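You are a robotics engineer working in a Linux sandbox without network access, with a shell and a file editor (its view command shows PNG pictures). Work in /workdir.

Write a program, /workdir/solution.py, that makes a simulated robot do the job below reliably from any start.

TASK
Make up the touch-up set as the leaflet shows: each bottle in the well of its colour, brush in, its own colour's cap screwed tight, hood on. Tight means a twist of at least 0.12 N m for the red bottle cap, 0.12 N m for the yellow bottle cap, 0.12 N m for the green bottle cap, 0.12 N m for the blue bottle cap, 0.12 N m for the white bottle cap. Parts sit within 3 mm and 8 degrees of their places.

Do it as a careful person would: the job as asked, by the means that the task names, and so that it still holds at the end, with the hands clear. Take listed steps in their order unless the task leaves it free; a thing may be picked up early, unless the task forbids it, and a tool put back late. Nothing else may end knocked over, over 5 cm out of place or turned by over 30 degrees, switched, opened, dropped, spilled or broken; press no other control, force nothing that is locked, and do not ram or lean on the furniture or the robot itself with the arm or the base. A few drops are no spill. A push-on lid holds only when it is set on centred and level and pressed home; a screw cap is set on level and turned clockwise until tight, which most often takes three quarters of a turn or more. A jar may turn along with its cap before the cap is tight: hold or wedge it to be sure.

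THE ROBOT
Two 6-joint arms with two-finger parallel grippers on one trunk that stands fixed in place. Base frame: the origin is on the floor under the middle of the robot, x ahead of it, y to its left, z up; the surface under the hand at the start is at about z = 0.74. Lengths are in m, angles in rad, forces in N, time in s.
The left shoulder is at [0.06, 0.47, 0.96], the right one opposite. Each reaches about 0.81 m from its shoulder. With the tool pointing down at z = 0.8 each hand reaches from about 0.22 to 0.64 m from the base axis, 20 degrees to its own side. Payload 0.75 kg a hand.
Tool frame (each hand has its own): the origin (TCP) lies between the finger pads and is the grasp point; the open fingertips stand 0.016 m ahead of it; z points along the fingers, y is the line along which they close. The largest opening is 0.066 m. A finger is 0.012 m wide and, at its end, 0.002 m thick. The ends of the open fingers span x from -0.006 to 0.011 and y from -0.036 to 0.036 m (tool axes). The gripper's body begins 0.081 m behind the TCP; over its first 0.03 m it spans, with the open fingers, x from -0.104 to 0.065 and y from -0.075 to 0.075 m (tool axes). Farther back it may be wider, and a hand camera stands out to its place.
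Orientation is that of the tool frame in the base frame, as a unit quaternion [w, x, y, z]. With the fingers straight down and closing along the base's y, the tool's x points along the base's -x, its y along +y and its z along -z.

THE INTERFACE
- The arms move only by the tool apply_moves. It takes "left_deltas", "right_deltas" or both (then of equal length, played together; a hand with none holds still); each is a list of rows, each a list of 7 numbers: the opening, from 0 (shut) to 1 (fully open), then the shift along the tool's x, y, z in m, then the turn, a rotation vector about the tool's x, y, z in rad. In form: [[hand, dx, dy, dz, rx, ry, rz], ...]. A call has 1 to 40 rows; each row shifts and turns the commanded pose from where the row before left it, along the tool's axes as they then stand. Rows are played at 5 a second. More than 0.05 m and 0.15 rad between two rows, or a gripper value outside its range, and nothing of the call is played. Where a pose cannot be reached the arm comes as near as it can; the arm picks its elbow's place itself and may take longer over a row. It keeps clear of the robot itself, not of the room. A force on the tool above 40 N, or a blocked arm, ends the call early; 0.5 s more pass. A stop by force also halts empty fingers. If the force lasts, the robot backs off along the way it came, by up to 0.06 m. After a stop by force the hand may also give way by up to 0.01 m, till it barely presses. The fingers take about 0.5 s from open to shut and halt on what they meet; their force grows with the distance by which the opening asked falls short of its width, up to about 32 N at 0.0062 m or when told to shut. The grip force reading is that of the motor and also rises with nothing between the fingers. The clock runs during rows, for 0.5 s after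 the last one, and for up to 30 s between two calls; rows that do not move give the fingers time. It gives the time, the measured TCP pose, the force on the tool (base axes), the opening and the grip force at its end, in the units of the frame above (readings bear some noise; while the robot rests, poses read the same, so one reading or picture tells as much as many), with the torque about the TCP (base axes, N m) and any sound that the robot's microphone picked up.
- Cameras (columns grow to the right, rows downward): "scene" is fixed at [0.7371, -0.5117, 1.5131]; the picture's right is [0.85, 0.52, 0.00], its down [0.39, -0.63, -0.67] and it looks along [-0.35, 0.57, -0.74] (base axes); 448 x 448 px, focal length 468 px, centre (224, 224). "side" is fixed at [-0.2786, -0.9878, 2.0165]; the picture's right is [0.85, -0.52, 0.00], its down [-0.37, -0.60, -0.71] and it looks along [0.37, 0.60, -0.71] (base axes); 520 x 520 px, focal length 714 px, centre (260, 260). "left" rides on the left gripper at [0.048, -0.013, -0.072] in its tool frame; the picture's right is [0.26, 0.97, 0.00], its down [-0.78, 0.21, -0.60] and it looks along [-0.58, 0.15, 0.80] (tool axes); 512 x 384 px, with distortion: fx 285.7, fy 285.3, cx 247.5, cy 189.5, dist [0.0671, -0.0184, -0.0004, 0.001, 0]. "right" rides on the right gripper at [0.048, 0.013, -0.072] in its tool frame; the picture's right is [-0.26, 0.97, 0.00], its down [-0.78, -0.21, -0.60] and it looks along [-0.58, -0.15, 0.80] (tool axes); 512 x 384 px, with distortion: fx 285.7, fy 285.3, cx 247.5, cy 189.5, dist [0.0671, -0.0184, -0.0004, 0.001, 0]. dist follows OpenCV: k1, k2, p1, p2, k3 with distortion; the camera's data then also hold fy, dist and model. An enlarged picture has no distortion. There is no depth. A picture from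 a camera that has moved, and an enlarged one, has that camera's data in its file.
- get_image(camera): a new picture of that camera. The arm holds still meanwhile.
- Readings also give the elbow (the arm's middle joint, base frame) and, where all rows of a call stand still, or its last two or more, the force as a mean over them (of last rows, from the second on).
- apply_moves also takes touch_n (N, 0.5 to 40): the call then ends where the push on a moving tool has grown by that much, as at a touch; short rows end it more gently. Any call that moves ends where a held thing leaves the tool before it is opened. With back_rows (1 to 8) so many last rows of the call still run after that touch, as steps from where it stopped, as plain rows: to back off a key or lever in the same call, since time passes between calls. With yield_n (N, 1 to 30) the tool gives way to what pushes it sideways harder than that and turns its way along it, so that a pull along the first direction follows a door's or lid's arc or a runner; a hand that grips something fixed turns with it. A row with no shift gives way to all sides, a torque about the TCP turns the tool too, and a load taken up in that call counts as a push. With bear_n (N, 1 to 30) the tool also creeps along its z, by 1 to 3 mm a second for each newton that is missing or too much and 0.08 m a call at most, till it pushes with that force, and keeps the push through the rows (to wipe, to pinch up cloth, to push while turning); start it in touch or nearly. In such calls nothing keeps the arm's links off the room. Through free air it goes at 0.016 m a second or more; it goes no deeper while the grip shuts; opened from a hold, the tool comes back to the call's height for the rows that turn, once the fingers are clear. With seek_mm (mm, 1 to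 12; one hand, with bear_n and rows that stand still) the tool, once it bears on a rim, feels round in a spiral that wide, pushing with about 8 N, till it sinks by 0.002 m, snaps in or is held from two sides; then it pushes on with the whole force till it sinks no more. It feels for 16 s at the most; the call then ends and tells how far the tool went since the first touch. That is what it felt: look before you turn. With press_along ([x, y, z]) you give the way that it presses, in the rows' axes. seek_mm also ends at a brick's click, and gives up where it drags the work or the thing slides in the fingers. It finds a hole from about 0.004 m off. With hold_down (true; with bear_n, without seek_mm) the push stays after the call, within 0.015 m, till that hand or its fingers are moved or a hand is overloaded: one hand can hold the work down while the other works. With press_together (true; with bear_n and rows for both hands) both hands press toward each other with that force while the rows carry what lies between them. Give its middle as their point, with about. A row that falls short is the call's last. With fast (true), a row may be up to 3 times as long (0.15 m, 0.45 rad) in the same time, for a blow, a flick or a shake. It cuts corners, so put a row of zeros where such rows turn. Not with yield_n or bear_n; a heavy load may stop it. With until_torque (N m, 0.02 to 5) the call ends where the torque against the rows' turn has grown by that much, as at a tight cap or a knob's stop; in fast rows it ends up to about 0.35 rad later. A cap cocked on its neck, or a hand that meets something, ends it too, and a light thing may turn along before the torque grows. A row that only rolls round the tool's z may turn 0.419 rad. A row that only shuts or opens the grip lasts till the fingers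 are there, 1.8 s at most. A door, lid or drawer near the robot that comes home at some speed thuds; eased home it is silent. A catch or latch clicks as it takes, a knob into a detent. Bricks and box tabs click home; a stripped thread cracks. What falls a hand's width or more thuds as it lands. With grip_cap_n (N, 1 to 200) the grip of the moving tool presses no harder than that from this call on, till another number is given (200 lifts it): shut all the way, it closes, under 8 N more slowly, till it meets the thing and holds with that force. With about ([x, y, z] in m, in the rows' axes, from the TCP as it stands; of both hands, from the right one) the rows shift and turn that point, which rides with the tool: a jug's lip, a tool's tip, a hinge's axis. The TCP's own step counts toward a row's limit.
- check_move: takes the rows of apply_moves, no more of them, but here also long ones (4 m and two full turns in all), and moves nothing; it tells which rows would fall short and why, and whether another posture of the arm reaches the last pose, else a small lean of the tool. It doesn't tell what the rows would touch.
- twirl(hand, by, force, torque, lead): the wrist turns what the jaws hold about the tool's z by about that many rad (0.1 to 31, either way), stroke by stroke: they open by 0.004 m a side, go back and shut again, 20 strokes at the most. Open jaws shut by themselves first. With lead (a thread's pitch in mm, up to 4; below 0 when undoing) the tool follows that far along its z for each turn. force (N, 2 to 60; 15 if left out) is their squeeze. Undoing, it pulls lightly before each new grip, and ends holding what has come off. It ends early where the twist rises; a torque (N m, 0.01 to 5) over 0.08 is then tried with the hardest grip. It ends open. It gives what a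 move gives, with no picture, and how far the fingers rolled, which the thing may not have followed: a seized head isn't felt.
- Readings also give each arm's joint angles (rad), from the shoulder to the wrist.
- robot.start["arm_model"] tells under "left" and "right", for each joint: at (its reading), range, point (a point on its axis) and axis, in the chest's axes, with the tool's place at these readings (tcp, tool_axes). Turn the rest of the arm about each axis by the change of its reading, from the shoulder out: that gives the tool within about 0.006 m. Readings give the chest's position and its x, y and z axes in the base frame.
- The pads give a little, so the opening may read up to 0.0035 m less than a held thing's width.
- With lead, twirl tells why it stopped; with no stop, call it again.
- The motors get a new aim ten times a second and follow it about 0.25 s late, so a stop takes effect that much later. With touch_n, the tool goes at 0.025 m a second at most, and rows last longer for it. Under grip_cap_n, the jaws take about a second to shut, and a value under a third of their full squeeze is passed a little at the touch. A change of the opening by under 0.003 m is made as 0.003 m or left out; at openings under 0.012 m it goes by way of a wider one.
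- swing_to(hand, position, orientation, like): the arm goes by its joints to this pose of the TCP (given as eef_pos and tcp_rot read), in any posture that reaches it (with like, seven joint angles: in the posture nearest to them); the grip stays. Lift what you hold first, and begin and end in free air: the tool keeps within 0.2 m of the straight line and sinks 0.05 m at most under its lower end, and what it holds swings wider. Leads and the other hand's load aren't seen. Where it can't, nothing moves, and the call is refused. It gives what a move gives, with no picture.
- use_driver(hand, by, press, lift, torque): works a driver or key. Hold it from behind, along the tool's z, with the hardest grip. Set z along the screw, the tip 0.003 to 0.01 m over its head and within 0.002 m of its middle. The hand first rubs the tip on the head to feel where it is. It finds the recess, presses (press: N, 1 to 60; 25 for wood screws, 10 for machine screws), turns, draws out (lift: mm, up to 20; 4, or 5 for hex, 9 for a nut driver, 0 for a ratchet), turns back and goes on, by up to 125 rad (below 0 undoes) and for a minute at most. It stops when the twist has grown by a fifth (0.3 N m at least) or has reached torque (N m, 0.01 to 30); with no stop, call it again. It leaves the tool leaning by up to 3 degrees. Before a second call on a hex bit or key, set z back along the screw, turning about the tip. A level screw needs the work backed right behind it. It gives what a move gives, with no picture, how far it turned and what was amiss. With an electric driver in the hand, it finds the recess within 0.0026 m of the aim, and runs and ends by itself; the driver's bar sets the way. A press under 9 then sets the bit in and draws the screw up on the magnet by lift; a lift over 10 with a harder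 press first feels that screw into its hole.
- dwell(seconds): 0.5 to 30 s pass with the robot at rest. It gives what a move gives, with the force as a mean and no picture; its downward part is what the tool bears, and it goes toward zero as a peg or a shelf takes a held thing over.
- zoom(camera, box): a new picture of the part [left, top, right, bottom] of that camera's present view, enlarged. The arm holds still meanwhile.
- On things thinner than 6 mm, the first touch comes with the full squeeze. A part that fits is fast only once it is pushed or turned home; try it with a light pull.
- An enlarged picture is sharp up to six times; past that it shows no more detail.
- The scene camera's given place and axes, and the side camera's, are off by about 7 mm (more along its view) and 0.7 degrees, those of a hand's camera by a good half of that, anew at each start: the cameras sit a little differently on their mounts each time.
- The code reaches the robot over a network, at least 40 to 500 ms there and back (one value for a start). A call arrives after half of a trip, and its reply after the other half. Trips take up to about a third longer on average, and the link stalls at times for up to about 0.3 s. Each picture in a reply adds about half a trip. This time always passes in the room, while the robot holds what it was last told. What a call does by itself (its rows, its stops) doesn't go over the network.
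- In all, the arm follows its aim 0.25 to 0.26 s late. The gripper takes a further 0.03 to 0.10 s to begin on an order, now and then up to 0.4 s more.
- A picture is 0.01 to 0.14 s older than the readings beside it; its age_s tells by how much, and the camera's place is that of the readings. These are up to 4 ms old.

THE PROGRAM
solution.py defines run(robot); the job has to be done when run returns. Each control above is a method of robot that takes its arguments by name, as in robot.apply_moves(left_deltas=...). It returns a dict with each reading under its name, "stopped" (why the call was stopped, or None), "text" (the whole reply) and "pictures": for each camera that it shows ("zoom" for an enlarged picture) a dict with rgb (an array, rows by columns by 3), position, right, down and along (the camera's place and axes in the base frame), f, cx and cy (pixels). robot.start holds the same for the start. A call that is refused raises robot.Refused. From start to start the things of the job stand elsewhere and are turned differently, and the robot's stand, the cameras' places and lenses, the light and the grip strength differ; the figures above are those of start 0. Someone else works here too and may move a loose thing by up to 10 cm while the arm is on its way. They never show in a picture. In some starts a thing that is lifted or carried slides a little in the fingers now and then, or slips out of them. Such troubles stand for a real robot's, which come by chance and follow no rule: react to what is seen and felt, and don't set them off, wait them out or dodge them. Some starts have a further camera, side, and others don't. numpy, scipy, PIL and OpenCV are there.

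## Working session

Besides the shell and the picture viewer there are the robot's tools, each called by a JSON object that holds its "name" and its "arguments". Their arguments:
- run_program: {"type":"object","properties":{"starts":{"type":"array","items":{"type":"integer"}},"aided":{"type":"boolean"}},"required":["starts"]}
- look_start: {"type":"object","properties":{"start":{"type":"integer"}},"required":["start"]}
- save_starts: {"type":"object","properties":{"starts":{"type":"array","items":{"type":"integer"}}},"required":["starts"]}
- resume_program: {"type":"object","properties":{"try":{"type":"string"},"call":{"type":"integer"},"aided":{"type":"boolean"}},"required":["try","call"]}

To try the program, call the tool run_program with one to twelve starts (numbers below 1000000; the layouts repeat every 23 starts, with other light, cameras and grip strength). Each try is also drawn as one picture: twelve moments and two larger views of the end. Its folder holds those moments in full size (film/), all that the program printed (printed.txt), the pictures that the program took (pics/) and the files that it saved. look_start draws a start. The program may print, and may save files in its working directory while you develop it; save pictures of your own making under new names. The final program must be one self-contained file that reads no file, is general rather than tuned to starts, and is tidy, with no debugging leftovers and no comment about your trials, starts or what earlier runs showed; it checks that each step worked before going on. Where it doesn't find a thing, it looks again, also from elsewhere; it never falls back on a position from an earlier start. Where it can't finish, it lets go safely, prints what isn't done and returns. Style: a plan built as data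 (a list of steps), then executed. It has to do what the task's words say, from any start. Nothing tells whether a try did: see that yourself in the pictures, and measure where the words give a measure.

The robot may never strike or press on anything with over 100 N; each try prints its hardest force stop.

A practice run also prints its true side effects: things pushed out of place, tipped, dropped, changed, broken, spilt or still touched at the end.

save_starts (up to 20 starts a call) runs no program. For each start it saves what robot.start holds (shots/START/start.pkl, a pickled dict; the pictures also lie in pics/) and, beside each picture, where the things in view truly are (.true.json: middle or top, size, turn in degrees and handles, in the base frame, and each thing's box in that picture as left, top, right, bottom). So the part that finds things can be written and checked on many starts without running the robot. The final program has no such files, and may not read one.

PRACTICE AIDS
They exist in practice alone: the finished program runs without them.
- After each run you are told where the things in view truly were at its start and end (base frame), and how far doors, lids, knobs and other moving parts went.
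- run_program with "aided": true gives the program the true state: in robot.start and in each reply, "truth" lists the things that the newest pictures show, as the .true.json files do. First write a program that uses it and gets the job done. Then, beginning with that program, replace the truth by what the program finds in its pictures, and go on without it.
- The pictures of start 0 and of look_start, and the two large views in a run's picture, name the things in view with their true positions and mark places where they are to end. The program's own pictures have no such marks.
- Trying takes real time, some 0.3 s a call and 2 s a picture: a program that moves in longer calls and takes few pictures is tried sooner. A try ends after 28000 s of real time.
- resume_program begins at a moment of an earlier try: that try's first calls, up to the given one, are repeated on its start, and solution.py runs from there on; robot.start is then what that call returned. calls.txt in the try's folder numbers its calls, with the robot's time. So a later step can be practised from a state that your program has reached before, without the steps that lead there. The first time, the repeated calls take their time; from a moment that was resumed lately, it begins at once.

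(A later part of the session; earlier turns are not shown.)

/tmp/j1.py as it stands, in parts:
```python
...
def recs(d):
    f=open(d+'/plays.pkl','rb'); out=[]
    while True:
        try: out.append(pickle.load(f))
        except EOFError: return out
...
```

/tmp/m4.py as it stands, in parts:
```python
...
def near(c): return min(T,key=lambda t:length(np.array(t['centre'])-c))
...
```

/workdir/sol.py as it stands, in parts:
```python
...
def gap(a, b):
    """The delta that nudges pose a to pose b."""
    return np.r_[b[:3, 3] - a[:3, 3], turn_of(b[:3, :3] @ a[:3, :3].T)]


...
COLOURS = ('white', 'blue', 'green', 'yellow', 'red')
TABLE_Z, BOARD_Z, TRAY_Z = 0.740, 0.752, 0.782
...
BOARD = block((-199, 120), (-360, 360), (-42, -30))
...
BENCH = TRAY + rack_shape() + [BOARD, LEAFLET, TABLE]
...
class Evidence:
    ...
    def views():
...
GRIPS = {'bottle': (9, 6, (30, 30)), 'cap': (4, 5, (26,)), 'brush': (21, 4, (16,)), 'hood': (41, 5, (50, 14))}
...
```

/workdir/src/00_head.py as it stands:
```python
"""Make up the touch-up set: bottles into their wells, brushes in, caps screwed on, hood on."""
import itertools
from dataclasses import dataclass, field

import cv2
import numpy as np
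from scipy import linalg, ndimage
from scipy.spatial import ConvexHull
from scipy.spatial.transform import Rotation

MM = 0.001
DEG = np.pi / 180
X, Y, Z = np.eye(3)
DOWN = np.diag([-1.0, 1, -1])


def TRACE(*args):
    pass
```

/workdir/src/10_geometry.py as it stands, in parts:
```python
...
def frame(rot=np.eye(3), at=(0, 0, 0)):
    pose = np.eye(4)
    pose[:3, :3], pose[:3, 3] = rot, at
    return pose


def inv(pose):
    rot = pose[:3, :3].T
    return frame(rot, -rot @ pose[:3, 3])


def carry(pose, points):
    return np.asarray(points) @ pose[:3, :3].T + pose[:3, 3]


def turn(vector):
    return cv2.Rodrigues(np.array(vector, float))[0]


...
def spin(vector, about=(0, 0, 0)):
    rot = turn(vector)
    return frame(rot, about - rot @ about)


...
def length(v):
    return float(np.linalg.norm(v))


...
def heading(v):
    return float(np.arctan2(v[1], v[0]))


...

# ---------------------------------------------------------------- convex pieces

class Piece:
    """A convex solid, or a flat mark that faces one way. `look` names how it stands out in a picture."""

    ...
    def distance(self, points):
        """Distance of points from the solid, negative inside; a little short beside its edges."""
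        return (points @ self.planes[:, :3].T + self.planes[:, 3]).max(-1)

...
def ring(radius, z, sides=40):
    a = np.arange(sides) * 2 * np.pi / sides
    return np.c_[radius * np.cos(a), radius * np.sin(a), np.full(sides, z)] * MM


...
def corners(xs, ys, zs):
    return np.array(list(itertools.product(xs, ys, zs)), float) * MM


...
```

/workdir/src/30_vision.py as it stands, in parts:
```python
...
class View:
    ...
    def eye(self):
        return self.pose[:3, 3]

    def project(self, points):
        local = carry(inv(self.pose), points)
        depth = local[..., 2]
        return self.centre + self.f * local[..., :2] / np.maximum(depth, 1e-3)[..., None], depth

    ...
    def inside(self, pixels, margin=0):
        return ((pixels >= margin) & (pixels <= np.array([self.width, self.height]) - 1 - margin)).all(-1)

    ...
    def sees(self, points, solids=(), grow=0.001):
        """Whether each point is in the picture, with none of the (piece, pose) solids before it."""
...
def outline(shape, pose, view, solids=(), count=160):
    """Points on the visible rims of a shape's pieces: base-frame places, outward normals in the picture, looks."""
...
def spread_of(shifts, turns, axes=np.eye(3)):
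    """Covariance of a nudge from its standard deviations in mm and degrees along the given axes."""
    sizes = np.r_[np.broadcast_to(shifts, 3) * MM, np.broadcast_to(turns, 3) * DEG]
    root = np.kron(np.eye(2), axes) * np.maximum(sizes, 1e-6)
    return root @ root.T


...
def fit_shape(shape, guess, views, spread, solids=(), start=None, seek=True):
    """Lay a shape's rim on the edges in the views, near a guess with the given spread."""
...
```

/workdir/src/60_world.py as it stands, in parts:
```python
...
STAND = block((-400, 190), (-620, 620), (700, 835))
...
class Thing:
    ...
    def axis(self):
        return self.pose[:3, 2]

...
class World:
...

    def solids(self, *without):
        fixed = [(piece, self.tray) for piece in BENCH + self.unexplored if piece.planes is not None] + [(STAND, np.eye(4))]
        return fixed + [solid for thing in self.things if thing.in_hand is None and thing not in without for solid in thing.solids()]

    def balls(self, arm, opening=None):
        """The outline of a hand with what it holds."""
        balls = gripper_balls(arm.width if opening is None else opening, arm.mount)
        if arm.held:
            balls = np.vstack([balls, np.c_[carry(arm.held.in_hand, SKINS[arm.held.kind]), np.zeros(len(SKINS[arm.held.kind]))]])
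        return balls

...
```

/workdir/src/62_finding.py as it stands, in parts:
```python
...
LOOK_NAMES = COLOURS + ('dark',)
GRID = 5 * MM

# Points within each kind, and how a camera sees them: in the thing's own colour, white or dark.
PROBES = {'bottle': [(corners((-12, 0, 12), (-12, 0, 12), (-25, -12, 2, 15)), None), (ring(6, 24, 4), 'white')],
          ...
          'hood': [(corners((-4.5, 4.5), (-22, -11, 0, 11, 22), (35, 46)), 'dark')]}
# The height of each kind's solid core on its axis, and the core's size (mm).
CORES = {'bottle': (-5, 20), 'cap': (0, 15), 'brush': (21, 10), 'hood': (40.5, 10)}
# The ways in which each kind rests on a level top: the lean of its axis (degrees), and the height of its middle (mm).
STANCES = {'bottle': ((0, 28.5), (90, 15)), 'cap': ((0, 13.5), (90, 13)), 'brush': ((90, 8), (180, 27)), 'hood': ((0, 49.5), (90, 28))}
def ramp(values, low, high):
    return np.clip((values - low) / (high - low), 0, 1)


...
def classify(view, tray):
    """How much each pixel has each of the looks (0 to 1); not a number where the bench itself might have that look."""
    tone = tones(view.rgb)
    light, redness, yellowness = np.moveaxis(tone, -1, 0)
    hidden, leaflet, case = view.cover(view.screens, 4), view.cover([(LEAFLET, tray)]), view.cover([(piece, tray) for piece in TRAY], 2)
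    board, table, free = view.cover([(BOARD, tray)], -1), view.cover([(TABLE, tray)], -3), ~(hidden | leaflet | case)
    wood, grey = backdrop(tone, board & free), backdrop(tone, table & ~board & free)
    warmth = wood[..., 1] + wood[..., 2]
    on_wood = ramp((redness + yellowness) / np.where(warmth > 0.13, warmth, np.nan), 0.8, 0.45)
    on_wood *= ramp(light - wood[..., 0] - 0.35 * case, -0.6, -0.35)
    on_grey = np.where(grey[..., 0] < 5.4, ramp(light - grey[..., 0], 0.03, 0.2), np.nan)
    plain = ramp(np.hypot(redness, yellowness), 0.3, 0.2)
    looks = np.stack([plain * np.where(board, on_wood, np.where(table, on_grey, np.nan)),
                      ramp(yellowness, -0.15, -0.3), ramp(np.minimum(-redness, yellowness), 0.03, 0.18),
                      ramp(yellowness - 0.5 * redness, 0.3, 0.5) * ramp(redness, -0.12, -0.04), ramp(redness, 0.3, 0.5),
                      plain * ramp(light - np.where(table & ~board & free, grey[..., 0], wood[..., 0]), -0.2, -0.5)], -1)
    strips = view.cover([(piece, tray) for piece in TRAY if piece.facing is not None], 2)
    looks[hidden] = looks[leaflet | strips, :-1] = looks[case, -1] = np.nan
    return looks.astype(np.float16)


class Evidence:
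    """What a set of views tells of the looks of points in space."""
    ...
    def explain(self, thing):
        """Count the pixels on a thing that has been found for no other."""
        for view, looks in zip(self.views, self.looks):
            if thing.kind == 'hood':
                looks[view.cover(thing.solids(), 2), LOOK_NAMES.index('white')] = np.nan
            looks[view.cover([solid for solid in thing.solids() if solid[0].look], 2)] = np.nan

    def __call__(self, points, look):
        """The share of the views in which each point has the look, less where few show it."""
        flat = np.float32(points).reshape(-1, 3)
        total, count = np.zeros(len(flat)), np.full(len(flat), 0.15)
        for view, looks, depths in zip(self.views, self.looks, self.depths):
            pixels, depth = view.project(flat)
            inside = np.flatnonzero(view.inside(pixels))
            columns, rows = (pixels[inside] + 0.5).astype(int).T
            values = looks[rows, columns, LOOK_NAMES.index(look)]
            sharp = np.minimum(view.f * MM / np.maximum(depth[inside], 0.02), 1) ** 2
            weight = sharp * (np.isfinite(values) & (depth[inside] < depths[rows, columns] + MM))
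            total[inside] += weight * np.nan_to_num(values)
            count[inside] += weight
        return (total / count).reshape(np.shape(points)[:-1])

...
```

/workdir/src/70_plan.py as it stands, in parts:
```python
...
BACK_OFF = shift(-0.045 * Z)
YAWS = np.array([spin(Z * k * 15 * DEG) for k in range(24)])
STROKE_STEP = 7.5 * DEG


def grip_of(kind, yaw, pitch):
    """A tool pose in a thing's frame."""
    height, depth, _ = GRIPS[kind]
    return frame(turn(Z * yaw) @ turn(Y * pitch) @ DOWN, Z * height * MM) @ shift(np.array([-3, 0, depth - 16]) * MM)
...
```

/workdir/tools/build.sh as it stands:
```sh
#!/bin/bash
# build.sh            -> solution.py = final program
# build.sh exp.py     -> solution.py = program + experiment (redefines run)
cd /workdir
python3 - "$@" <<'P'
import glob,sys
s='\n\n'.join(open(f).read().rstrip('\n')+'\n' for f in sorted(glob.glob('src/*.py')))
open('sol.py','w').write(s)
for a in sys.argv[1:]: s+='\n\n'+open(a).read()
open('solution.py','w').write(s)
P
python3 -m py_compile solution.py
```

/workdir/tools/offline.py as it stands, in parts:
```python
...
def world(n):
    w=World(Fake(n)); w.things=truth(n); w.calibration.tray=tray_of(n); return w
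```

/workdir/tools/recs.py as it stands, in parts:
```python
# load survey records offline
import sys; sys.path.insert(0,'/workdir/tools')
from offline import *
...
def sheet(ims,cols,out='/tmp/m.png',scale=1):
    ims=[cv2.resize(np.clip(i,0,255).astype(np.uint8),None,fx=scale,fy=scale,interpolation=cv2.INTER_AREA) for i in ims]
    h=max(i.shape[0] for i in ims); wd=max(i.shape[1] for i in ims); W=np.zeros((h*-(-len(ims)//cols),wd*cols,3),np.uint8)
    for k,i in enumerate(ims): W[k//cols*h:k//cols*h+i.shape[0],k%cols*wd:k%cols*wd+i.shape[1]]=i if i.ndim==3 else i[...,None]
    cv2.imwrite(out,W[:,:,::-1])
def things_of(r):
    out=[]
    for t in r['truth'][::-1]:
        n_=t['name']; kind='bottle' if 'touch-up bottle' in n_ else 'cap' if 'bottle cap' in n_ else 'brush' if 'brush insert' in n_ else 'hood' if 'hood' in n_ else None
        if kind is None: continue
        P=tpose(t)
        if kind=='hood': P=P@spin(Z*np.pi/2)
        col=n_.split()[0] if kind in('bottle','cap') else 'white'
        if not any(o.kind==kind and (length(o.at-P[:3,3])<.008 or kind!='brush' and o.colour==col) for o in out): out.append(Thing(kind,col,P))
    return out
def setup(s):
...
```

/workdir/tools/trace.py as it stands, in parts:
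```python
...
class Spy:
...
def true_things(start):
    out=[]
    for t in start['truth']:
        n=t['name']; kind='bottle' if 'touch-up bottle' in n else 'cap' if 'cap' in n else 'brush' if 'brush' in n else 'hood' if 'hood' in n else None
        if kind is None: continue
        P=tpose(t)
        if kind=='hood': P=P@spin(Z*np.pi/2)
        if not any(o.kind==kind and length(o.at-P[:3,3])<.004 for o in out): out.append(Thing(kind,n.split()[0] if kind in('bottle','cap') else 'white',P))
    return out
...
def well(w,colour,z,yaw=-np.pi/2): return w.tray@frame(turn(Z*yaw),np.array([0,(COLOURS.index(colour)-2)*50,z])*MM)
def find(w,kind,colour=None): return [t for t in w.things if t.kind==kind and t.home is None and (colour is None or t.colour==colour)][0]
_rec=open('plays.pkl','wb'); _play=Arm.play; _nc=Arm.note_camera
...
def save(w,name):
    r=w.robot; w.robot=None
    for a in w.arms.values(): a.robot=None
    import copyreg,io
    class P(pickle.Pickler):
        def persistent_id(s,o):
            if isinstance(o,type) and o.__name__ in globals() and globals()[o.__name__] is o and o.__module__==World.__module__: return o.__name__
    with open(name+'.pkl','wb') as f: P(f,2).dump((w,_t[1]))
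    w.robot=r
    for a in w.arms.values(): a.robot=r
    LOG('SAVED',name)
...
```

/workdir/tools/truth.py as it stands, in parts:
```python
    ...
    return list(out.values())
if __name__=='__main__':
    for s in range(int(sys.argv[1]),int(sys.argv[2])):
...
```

```bash
cd /workdir; python3 - <<'P'
s=open('src/62_finding.py').read()
old=s[s.index("# Points within each kind"):s.index("# The height of each kind's solid core")]
new='''# Points within each kind, and the look that they have where it isn't the thing's own colour.
PROBES = {'bottle': [(corners((-12, 0, 12), (-12, 0, 12), (-25, -12, 2, 15)), None), (ring(6, 24, 4), 'white')],
          'cap': [(np.vstack([ring(10.5, z, 8) for z in (-11, 0, 11)]), None)],
          'brush': [(np.vstack([ring(5.5, 17, 5), ring(5.5, 25, 5), corners((0,), (0,), np.arange(-13, 12, 4))]), None),
                    (corners((0,), (0,), np.arange(-24, -16, 1.3)), 'dark')],
          'hood': [(corners((-4.5, 4.5), (-22, -11, 0, 11, 22), (35, 46)), None)]}
'''
s=s.replace(old,new)
old=s[s.index("    def __call__(self, points, look):"):]
new='''    def near(self, point):
        """The same, of only the views that show what lies round a point."""
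        part = copy.copy(self)
        keep = [k for k, view in enumerate(self.views) if view.sees(point + corners(*[(-25, 25)] * 3)).any()]
        part.views, part.looks, part.depths = ([column[k] for k in keep] for column in (self.views, self.looks, self.depths))
        return part

    def __call__(self, points):
        """For each point and look, the share of the views in which it has that look; less where few show it."""
        flat = points.reshape(-1, 3)
        total, count = np.zeros((2, len(flat), len(LOOK_NAMES)), np.float32)
        for view, looks, depths in zip(self.views, self.looks, self.depths):
            pixels, depth = view.project(flat)
            seen = np.flatnonzero(view.inside(pixels))
            columns, rows = (pixels[seen] + 0.5).astype(int).T
            values, depth = looks[rows, columns], depth[seen]
            sharpness = np.minimum(view.f * MM / np.maximum(depth, 0.02), 1) ** 2 * (depth < depths[rows, columns] + MM)
            weight = np.float32(sharpness)[:, None] * (values != UNKNOWN)
            total[seen] += weight * values
            count[seen] += weight
        return (total / (count + 0.15) / 100).reshape(*points.shape[:-1], -1)

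    def score(self, kind, colour, poses):
        """How well a thing of this kind and colour would match the views in each pose (0 to 1)."""
        points = np.vstack([points for points, _ in PROBES[kind]])
        looks = [LOOK_NAMES.index(look or colour) for points, look in PROBES[kind] for _ in points]
        return self(points @ poses[:, :3, :3].transpose(0, 2, 1) + poses[:, None, :3, 3])[:, np.arange(len(points)), looks].mean(1)

    def peaks(self, tray):
        """For each look, the places over the bench that have it more fully than those round them."""
        axes = np.meshgrid(np.arange(-0.235, 0.16, GRID), np.arange(-0.5, 0.53, GRID), np.arange(-0.038, 0.085, GRID), indexing='ij')
        points = carry(tray, np.stack(axes, -1))
        full = ndimage.gaussian_filter(self(points), (0.7, 0.7, 0.7, 0), mode='constant')
        tops = (full == ndimage.maximum_filter(full, (3, 3, 3, 1))) & (full > 0.3)
        return {look: points[tops[..., k]] for k, look in enumerate(LOOK_NAMES)}


def rest_poses(tray, kind, core):
    """Poses in which a thing would rest on the board or the table with its core over this point."""
    on_board = BOARD.distance(carry(inv(tray), core) * (1, 1, 0) + BOARD.middle * Z) < 0
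    rots = [(yaw[:3, :3] @ turn(Y * lean * DEG), height) for lean, height in STANCES[kind] for yaw in YAWS]
    return np.array([frame(rot, (*(core - rot[:, 2] * CORES[kind] * MM)[:2], (BOARD_Z if on_board else TABLE_Z) + height * MM))
                     for rot, height in rots])


def climb(evidence, kind, colour, poses, freedom):
    """The best match near these poses, by ever narrower random nudges, and its score."""
    dice = np.random.default_rng(0)
    for size in (1, 0.7, 0.45, 0.3):
        best = poses[np.argsort(-evidence.score(kind, colour, poses))[:6]]
        poses, deltas = np.repeat(best, 25, 0), dice.normal(size=(25 * len(best), 6)) * freedom * size * np.repeat((3.5 * MM, 14 * DEG), 3)
        deltas[::25] = 0
        core = poses[:, :3, 2] * CORES[kind] * MM
        poses[:, :3, :3] = Rotation.from_rotvec(deltas[:, 3:]).as_matrix() @ poses[:, :3, :3]
        poses[:, :3, 3] += deltas[:, :3] + core - poses[:, :3, 2] * CORES[kind] * MM
    scores = evidence.score(kind, colour, poses)
    return poses[scores.argmax()], scores.max()


def best_views(views, thing, solids, most=5):
    """The views that show a thing largest."""
    points = carry(thing.pose, PROBES[thing.kind][0][0])
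    worth = np.array([view.sees(points, solids).mean() * min(view.f * MM / length(view.eye - thing.at), 2) for view in views])
    return [views[k] for k in np.argsort(-worth)[:most] if worth[k] > 0.25]


def match(world, evidence, kind, colour, core, resting):
    """The thing that matches the views best with its core near a point, resting level or anyhow, and its merit (0 to 1)."""
    evidence = evidence.near(core)
    if resting:
        poses, freedom, spread = rest_poses(world.tray, kind, core), np.array([1, 1, 0, 0, 0, 1]), spread_of((2.5, 2.5, 1), (1, 1, 7))
    else:
        poses = np.array([frame(rot, core - rot[:, 2] * CORES[kind] * MM) for rot in Rotation.random(400, random_state=0).as_matrix()])
        freedom, spread = np.ones(6), spread_of(2.5, 7)
    pose, score = climb(evidence, kind, colour, poses, freedom)
    thing = Thing(kind, colour, pose)
    if score < 0.4:
        return thing, 0
    solids = world.solids(opaque=True)
    fit = fit_shape(thing.shape, pose, best_views(evidence.views, thing, solids), spread, solids)
    thing.pose = fit.pose
    return thing, (evidence.score(kind, colour, fit.pose[None])[0] + fit.support * min(fit.count / 40, 1)) / 2


def find(world, evidence, peaks, kind, colour):
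    """The best match for a thing among the peaks of its colour, if it is good enough."""
    ball = corners(*[(-1, 1)] * 3) * {'bottle': 10, 'cap': 7}.get(kind, 3.5)
    fullness = evidence(peaks[:, None] + ball)[..., LOOK_NAMES.index(colour)].mean(1)
    cores = []
    for k in np.argsort(-fullness):
        if fullness[k] > 0.3 and len(cores) < 12 and all(length(peaks[k] - core) > 0.012 for core in cores):
            cores.append(peaks[k])
    matches = []
    for core in cores:
        matches.append((*match(world, evidence, kind, colour, core, True), core))
        if matches[-1][1] > 0.76:
            break
    else:
        for _, _, core in matches[:6]:
            thing, merit = match(world, evidence, kind, colour, core, False)
            matches.append((thing, merit - 0.07, core))
    thing, merit, _ = max(matches, key=lambda entry: entry[1], default=(None, 0, None))
    TRACE('find', None, (), f'{colour} {kind} {merit:.2f} of ' + ' '.join(f'{m[1]:.2f}' for m in matches))
    return thing if merit > 0.55 else None


INVENTORY = ([('bottle', colour) for colour in COLOURS[1:]] + [('cap', colour) for colour in COLOURS[1:]]
             + [('hood', 'dark'), ('bottle', 'white'), ('cap', 'white')] + [('brush', 'white')] * len(COLOURS))


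def missing(world):
    wanted = list(INVENTORY)
    for thing in world.things:
        wanted.remove((thing.kind, thing.colour))
    return wanted


def find_things(world, views):
    """Look through the views for each thing whose place isn't known."""
    evidence = Evidence(world, views)
    for thing in world.things:
        evidence.explain(thing)
    peaks = evidence.peaks(world.tray)
    for kind, colour in missing(world):
        thing = find(world, evidence, peaks[colour], kind, colour)
        if thing:
            world.things.append(thing)
            evidence.explain(thing)
'''
s=s.replace(old,new)
s=s.replace('''# The height of each kind's solid core on its axis, and the core's size (mm).
CORES = {'bottle': (-5, 20), 'cap': (0, 15), 'brush': (21, 10), 'hood': (40.5, 10)}''','''CORES = {'bottle': -5, 'cap': 0, 'brush': 21, 'hood': 40.5}       # the height of each kind's thickest part on its axis, mm''')
s=s.replace("GRID = 5 * MM\n","UNKNOWN = 255\nGRID = 5 * MM\n")
s=s.replace("    return looks.astype(np.float16)","    return np.nan_to_num(looks * 100, nan=UNKNOWN).astype(np.uint8)")
s=s.replace("How much each pixel has each of the looks (0 to 1); not a number where","How much each pixel has each of the looks, in per cent; UNKNOWN where")
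s=s.replace("LOOK_NAMES.index('white')] = np.nan","LOOK_NAMES.index('white')] = UNKNOWN").replace("if solid[0].look], 2)] = np.nan","if solid[0].look], 2)] = UNKNOWN")
open('src/62_finding.py','w').write(s)
s=open('src/00_head.py').read().replace("import itertools","import copy\nimport itertools"); open('src/00_head.py','w').write(s)
s=open('src/70_plan.py').read().replace("YAWS = np.array([spin(Z * k * 15 * DEG) for k in range(24)])\n",""); open('src/70_plan.py','w').write(s)
s=open('src/10_geometry.py').read().replace("\n\n\n# ---------------------------------------------------------------- convex pieces","\n\n\nYAWS = np.array([spin(Z * k * 15 * DEG) for k in range(24)])\n\n\n# ---------------------------------------------------------------- convex pieces"); open('src/10_geometry.py','w').write(s)
s=open('src/60_world.py').read()
old=s[s.index("    def solids(self, *without):"):s.index("    def balls(self")]
new='''    def solids(self, *without, opaque=False):
        """All that stands in a hand's way, or only what stands in a camera's."""
        fixed = [(piece, self.tray) for piece in BENCH + self.unexplored * (not opaque) if piece.planes is not None]
        loose = [solid for thing in self.things if thing.in_hand is None and thing not in without for solid in thing.solids()]
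        return fixed + [(STAND, np.eye(4))] + [solid for solid in loose if solid[0].look or not opaque]

'''
s=s.replace(old,new)
open('src/60_world.py','w').write(s)
for f in ('tools/recs.py','tools/offline.py','tools/trace.py'):
    s=open(f).read().replace("        if kind=='hood': P=P@spin(Z*np.pi/2)\n","        if kind=='hood': P=P@spin(Z*np.pi/2)\n").replace("col=n_.split()[0] if kind in('bottle','cap') else 'white'","col=n_.split()[0] if kind in('bottle','cap') else 'dark' if kind=='hood' else 'white'").replace("n.split()[0] if kind in('bottle','cap') else 'white'","n.split()[0] if kind in('bottle','cap') else 'dark' if kind=='hood' else 'white'").replace("def find(w,","def pick_of(w,"); open(f,'w').write(s)
P
tools/build.sh
cat > tools/evalfind.py <<'P'
import sys; sys.path.insert(0,'/workdir/tools')
from recs import *
out=[]
sol.TRACE=lambda tag,v=None,i=(),t='': out.append(t)
def compare(w,true):
    line=[]
    for t in true:
        c=[o for o in w.things if o.kind==t.kind and o.colour==t.colour]
        o=min(c,key=lambda o:length(o.at-t.at),default=None)
        d=length(o.at-t.at)*1e3 if o else 999; a=np.arccos(np.clip(o.axis@t.axis,-1,1))/DEG if o else 0
        if t.kind=='cap': a=min(a,180-a)
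        if t.kind=='bottle' and t.axis[2]<.5: a=0
        elif o and t.kind in('bottle','hood'): a=max(a,abs((heading(o.pose[:3,0])-heading(t.pose[:3,0]))/DEG%90-45)*-1+45)
        if d>3 or a>5: line.append(f'{t.name} d{d:.0f} a{a:.0f}')
    return line
if __name__=='__main__':
  for s in map(int,sys.argv[1:]):
    w,true,hand,fixed,zooms=setup(s); w.things=[]; out.clear(); t0=time.time()
    find_things(w,hand+fixed)
    print(s,f'{time.time()-t0:.0f}s',len(true),compare(w,true)); print('    ',' | '.join(o.replace('0.','.') for o in out if len(o.split())>6 or float(o.split()[2])<.72))
P
python3 tools/evalfind.py 100 101 102 103 104 105 > /tmp/o1 & python3 tools/evalfind.py 106 107 108 109 110 111 >/tmp/o2; wait; cat /tmp/o1 /tmp/o2
```

```text
100 24s 16 ['hood d12 a0', 'white bottle d999 a0', 'green bottle d1 a22']
     green bottle .63 of .29 .63 .25 .55 | dark hood .61 of .61 .00 .00 .00 .00 .00 .00 .00 .00 .20 .34 .00 .39 .28 .25 .35 .24 .36 | white bottle .53 of .53 .00 .00 .00 .48 .24 .20 .22
101 14s 16 []
     
102 22s 16 ['yellow cap d999 a0', 'white bottle d999 a0']
     yellow cap .46 of .46 .39 | white bottle .55 of .55 .24 .30 .00 .28 .00 .00 .29 .47 .18 .27 .24 .24 -.07 | white brush .75 of .42 .75 .40 .40 .00 .00 .00 .41 .00 .36 .00 .31 .46 .69 .31 .30 .25 .26
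103 14s 16 []
     green bottle .74 of .74 .74 .26 .74 .66 .51 .18 .51
104 14s 16 ['red bottle d999 a0']
     red bottle .51 of .51 .00 .28 .00 .43 .30 .00 .33 .00 .00 .33 .00 .47 .29 .25 .40 .32 .32
105 22s 16 ['yellow cap d1 a28']
     blue bottle .72 of .72 .27 .51 .22 | yellow bottle .73 of .31 .73 .73 .24 .63 .40 | white bottle .75 of .75 .00 .34 .74 .30 .00 .35 .00 .00 .00 .52 .33 .34 .50 .29 .28
106 24s 16 []
     green bottle .73 of .73 .28 .58 .22 | white brush .82 of .48 .41 .00 .37 .34 .00 .00 .00 .28 .32 .00 .28 .82 .33 .28 .36 .28 .29
107 24s 16 ['yellow cap d999 a0', 'brush d26 a90']
     yellow cap .54 of .49 .00 .54 -.07 | dark hood .67 of .48 .49 .49 .43 .42 .25 .48 .38 .50 .50 .67 .00 .42 .33 .34 .25 .52 .28 | white brush .58 of .54 .58 .00 .00 .00 .36 .25 .36 .35 .34 .29 .39 .44 .52 .38 .36 .41 .30
108 14s 16 []
     dark hood .82 of .45 .46 .49 .82 | white bottle .80 of .48 .00 .80
109 28s 16 ['brush d1 a6']
     yellow bottle .74 of .46 .48 .28 .74 .72 .22 | dark hood .82 of .48 .47 .35 .82 | white cap .74 of .74 .51 .33 .27 .27 .00 .00 .00 .38 .35 .24 .22 .23 .19 | white brush .88 of .55 .49 .88 | white brush .87 of .55 .49 .87 | white brush .90 of .55 .49 .54 .90 | white brush .83 of .55 .49 .54 .56 .55 .00 .45 .00 .35 .00 .38 .36 .49 .83 .80 .43 .41 .50 | white brush .80 of .55 .54 .56 .55 .45 .00 .35 .00 .38 .36 .34 .24 .49 .80 .43 .41 .34 .29
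110 18s 16 []
     blue bottle .78 of .49 .26 .78 | yellow bottle .76 of .28 .76 .20 .55
111 9s 16 ['green bottle d999 a0', 'yellow bottle d999 a0', 'red bottle d999 a0']
     green bottle .27 of .27 .19 | yellow bottle .47 of .47 .44 .35 .26 .40 .42 .30 .21 | red bottle .49 of .26 .49 .24 .31 | white bottle .76 of .76 .75 .76 .70 .26 .76 .48 .48 .68 .47 .21 .53 | white brush .82 of .46 .00 .82 | white brush .85 of .46 .00 .85
```

```bash
cd /workdir; cat > /tmp/s8.py <<'P'
import sys; sys.path.insert(0,'/workdir/tools')
from recs import *
pal=np.array([(255,255,255),(0,0,255),(0,255,0),(255,255,0),(255,0,0),(0,160,160)],float); ims=[]
for a in sys.argv[1:]:
    s,kind,col=a.split(','); w,true,hand,fixed,zooms=setup(int(s)); w.things=[]
    t=[t for t in true if t.kind==kind and t.colour==col][0]; core=carry(t.pose,Z*CORES[kind]*MM)
    w0=[v for v in hand+fixed if v.sees(core[None]).all()]; w0.sort(key=lambda v:-v.f/length(v.eye-core)); E=Evidence(w,w0)
    pose,sc=climb(E,kind,col,rest_poses(w.tray,kind,core),np.array([1,1,0,0,0,1])); f=fit_shape(t.shape,t.pose,best_views(w0,t,w.solids(opaque=True)),spread_of((2.5,2.5,1),(1,1,7)),w.solids(opaque=True))
    print(a,len(w0),'true score',E.score(kind,col,t.pose[None]).round(2),'support',round(f.support,2),'climb',round(sc,2),(gap(t.pose,pose)/(MM,MM,MM,DEG,DEG,DEG)).round())
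    row=[]
    for v,L in list(zip(w0,E.looks))[:7]:
        p,d=v.project(core); r=.04*v.f/d; M=np.array([[r/55,0,p[0]-r],[0,r/55,p[1]-r]])
        im=np.where(L==255,0,L/100)@pal; im[L[...,LOOK_NAMES.index(col)]==255]=(60,0,60)
        a_,b_=[cv2.warpAffine(np.float32(i),M,(110,110),flags=cv2.WARP_INVERSE_MAP|cv2.INTER_LINEAR) for i in (v.rgb,im)]
        for u in v.project(outline(t.shape,pose,v,(),50)[0])[0]: cv2.circle(a_,tuple(((u-p+r)*55/r*16).astype(int)),10,(255,0,255),-1,cv2.LINE_AA,4)
        row+=[a_,b_]
    ims+=(row+[np.zeros((110,110,3))]*14)[:14]
sheet(ims,14)
P
python3 /tmp/s8.py 111,bottle,green 111,bottle,red 111,bottle,yellow 104,bottle,red 100,bottle,white 100,hood,dark 107,cap,yellow 102,cap,yellow 102,bottle,white
```

```text
111,bottle,green 8 true score [0.61] support 0.82 climb 0.64 [ 0. -1.  0. -0. -0.  0.]
111,bottle,red 8 true score [0.59] support 0.82 climb 0.61 [ 1. -0.  1. -0. -0.  1.]
111,bottle,yellow 5 true score [0.45] support 0.22 climb 0.67 [ -2.   1.  14.  88. -56.  88.]
104,bottle,red 8 true score [0.72] support 0.85 climb 0.74 [ -1.  -2.   0.  -0.   0. -93.]
100,bottle,white 7 true score [0.57] support 0.18 climb 0.86 [  1.  -3.   0.  56. -80. -68.]
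100,hood,dark 14 true score [0.75] support 0.97 climb 0.78 [ -1.   2.   0.   0.   0. 178.]
107,cap,yellow 9 true score [0.68] support 0.82 climb 0.69 [ -0.   1.   1.  -0.  -0. 127.]
102,cap,yellow 9 true score [0.55] support 0.58 climb 0.6 [  -1.    0.    0.   -0.   -0. -162.]
102,bottle,white 14 true score [0.7] support 0.76 climb 0.72 [ 1. -1.  1.  0. -0.  5.]
```

View /tmp/m.png

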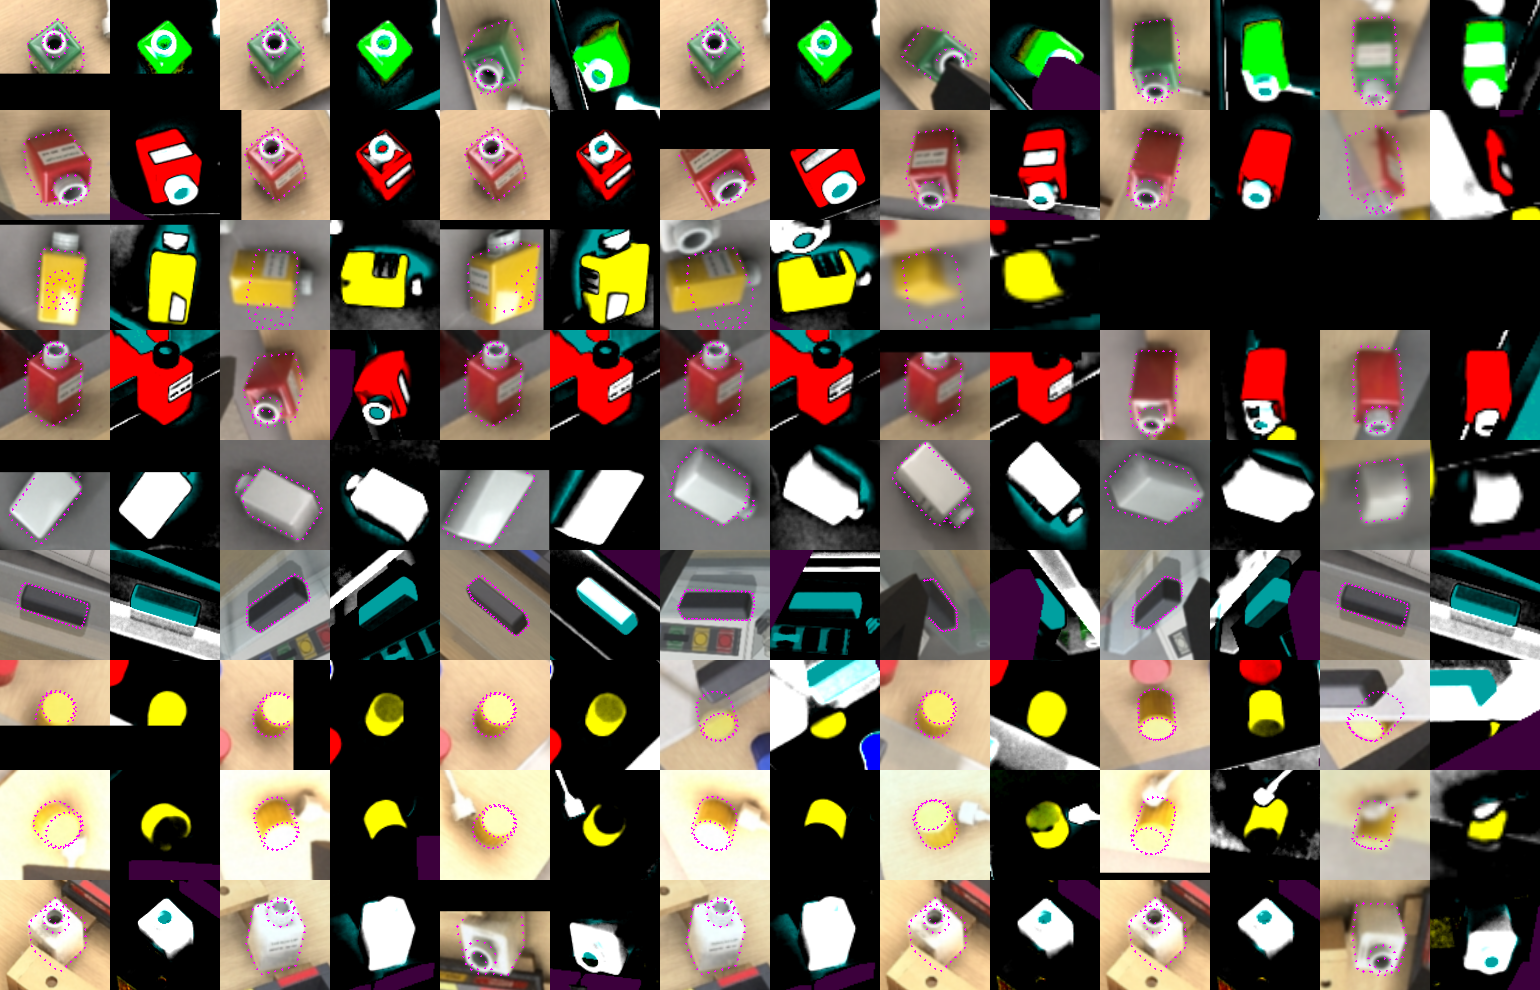

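```bash
cd /workdir; python3 - <<'P'
s=open('src/62_finding.py').read()
old=s[s.index("def rest_poses("):s.index("INVENTORY = ")]
new='''def rest_poses(tray, kind, core):
    """Poses in which a thing would rest on the board or the table with its core over this point."""
    on_board = BOARD.distance(carry(inv(tray), core) * (1, 1, 0) + BOARD.middle * Z) < 0
    rots = [(yaw[:3, :3] @ turn(Y * lean * DEG), height) for lean, height in STANCES[kind] for yaw in YAWS[::3 if lean == 90 else 5]]
    return np.array([frame(rot, (*(core - rot[:, 2] * CORES[kind] * MM)[:2], (BOARD_Z if on_board else TABLE_Z) + height * MM))
                     for rot, height in rots])


def climb(evidence, kind, colour, poses, freedom):
    """Better each pose's match by ever narrower random nudges. Returns those that end apart, best first, with their scores."""
    dice, count = np.random.default_rng(0), len(poses)
    for size in (1, 0.8, 0.6, 0.45, 0.3, 0.2):
        trials = np.repeat(poses, 20, 0)
        deltas = dice.normal(size=(len(trials), 6)) * freedom * size * np.repeat((GRIPS[kind][2][0] / 4 * MM, 20 * DEG), 3)
        deltas[::20] = 0
        core = trials[:, :3, 2] * CORES[kind] * MM
        trials[:, :3, :3] = Rotation.from_rotvec(deltas[:, 3:]).as_matrix() @ trials[:, :3, :3]
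        trials[:, :3, 3] += deltas[:, :3] + core - trials[:, :3, 2] * CORES[kind] * MM
        scores = evidence.score(kind, colour, trials).reshape(count, -1)
        poses, scores = trials[scores.argmax(1) + 20 * np.arange(count)], scores.max(1)
    kept = []
    for k in np.argsort(-scores):
        if all(poses[k, :3, 2] @ pose[:3, 2] < 0.95 or length(gap(pose, poses[k])[:3]) > 0.006 for pose, _ in kept):
            kept.append((poses[k], scores[k]))
    return kept


def best_views(views, thing, solids, most=5):
    """The views that show a thing largest."""
    points = carry(thing.pose, PROBES[thing.kind][0][0])
    worth = np.array([view.sees(points, solids).mean() * min(view.f * MM / length(view.eye - thing.at), 2) for view in views])
    return [views[k] for k in np.argsort(-worth)[:most] if worth[k] > 0.25]


def matches(world, evidence, kind, colour, cores, resting):
    """Things that match the views with their cores near these points, resting level or anyhow, each with its merit (0 to 1)."""
    guesses, solids = [], world.solids(opaque=True)
    for core in cores:
        part = evidence.near(core)
        if resting:
            poses = rest_poses(world.tray, kind, core)
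        else:
            poses = np.array([frame(rot, core - rot[:, 2] * CORES[kind] * MM) for rot in Rotation.random(300, random_state=0).as_matrix()])
            poses = poses[np.argsort(-part.score(kind, colour, poses))[:12]]
        guesses += [(score, pose, part) for pose, score in climb(part, kind, colour, poses, (1, 1, 0, 0, 0, 1) if resting else 1)[:4]]
    for score, pose, part in sorted(guesses, key=lambda guess: -guess[0])[:6]:
        if score > 0.4:
            thing = Thing(kind, colour, pose)
            spread = spread_of((3, 3, 1), (1, 1, 10)) if resting else spread_of(2.5, 8)
            fit = fit_shape(thing.shape, pose, best_views(part.views, thing, solids), spread, solids)
            thing.pose = fit.pose
            yield thing, 0.4 * part.score(kind, colour, fit.pose[None])[0] + 0.6 * fit.support * min(fit.count / 40, 1)


def find(world, evidence, peaks, kind, colour):
    """The best match for a thing among the peaks of its colour, if it is good enough."""
    ball = corners(*[(-1, 1)] * 3) * {'bottle': 10, 'cap': 7}.get(kind, 3.5)
    fullness = evidence(peaks[:, None] + ball)[..., LOOK_NAMES.index(colour)].mean(1)
    cores = []
    for k in np.argsort(-fullness):
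        if fullness[k] > 0.3 and len(cores) < 14 and all(length(peaks[k] - core) > 0.015 for core in cores):
            cores.append(peaks[k])
    best, most, log = None, 0.5, []
    for some, resting in ((cores[:3], True), (cores[3:], True), (cores[:6], False)):
        for thing, merit in matches(world, evidence, kind, colour, some, resting):
            merit -= 0.07 * (not resting)
            log.append(merit)
            if merit > most:
                best, most = thing, merit
            if most > 0.76:
                break
        if most > 0.72:
            break
    TRACE('find', None, (), f'{colour} {kind} {most:.2f} of ' + ' '.join(f'{m:.2f}' for m in log))
    return best


'''
s=s.replace(old,new)
s=s.replace("ramp(yellowness - 0.5 * redness, 0.3, 0.5)","ramp(yellowness - 0.5 * redness, 0.27, 0.42)")
s=s.replace('''        return self(points @ poses[:, :3, :3].transpose(0, 2, 1) + poses[:, None, :3, 3])[:, np.arange(len(points)), looks].mean(1)
''','''        shares = self(points @ poses[:, :3, :3].transpose(0, 2, 1) + poses[:, None, :3, 3])
        own = shares[:, np.arange(len(points)), looks]
        return np.minimum(own * (1 + shares[..., 0] * (np.array(looks) > 0)), 1).mean(1)
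''')
s=s.replace('''would match the views in each pose (0 to 1)."""''','''would match the views in each pose (0 to 1).
        Glare and labels look white, so that counts in part for any colour."""''')
open('src/62_finding.py','w').write(s)
P
tools/build.sh; python3 tools/evalfind.py 100 101 102 103 104 105 > /tmp/o1 & python3 tools/evalfind.py 106 107 108 109 110 111 >/tmp/o2; wait; cat /tmp/o1 /tmp/o2
```

```text
100 20s 16 []
     green bottle .74 of .74 .40 .35 .39 .26 .25
101 16s 16 []
     
102 22s 16 []
     yellow cap .61 of .61 .48 .42 .47 .43 .42 .42 .39 | dark hood .88 of .41 .48 .45 .45 .88 | white bottle .75 of .75 .37 .37 .35 .27 .33
103 20s 16 []
     
104 17s 16 ['red bottle d0 a6']
     red bottle .84 of .56 .44 .33 .32 .38 .27 .84
105 22s 16 ['white cap d5 a16']
     white bottle .74 of .48 .38 .74 .40 .40 .36 | white cap .57 of .48 .52 .53 .46 .49 .50 .50 .50 .46 .51 .46 .45 .40 .43 .41 .38 .45 .57 | white brush .79 of .49 .38 .48 .38 .34 .79
106 20s 16 []
     
107 18s 16 ['hood d792 a123']
     dark hood .71 of .44 .41 .41 .40 .39 .40 .40 .50 .44 .40 .42 .46 .44 .31 .41 .37 .31 .71
108 20s 16 ['green bottle d0 a5']
     dark hood .90 of .47 .47 .43 .42 .46 .90 | white cap .90 of .45 .43 .47 .43 .90
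109 32s 16 ['hood d497 a90', 'brush d1 a5']
     dark hood .57 of .57 .48 .51 .45 .43 .40 .44 .52 .46 .44 .47 .52 .38 .46 .48 .41 .41 .42 | white cap .76 of .20 .23 .21 .19 .49 .50 .46 .48 .76 | white brush .82 of .52 .51 .52 .50 .47 .44 .52 .51 .47 .46 .50 .51 .40 .43 .40 .82
110 17s 16 []
     
111 15s 16 ['green bottle d999 a0']
     green bottle .50 of .23 .15 .20 .15 .14 | red bottle .76 of .76 .52 .46 .40 .24 .25 | dark hood .90 of .47 .40 .41 .41 .90 | white bottle .76 of .76 .76 .76 .44 .35 .36
```

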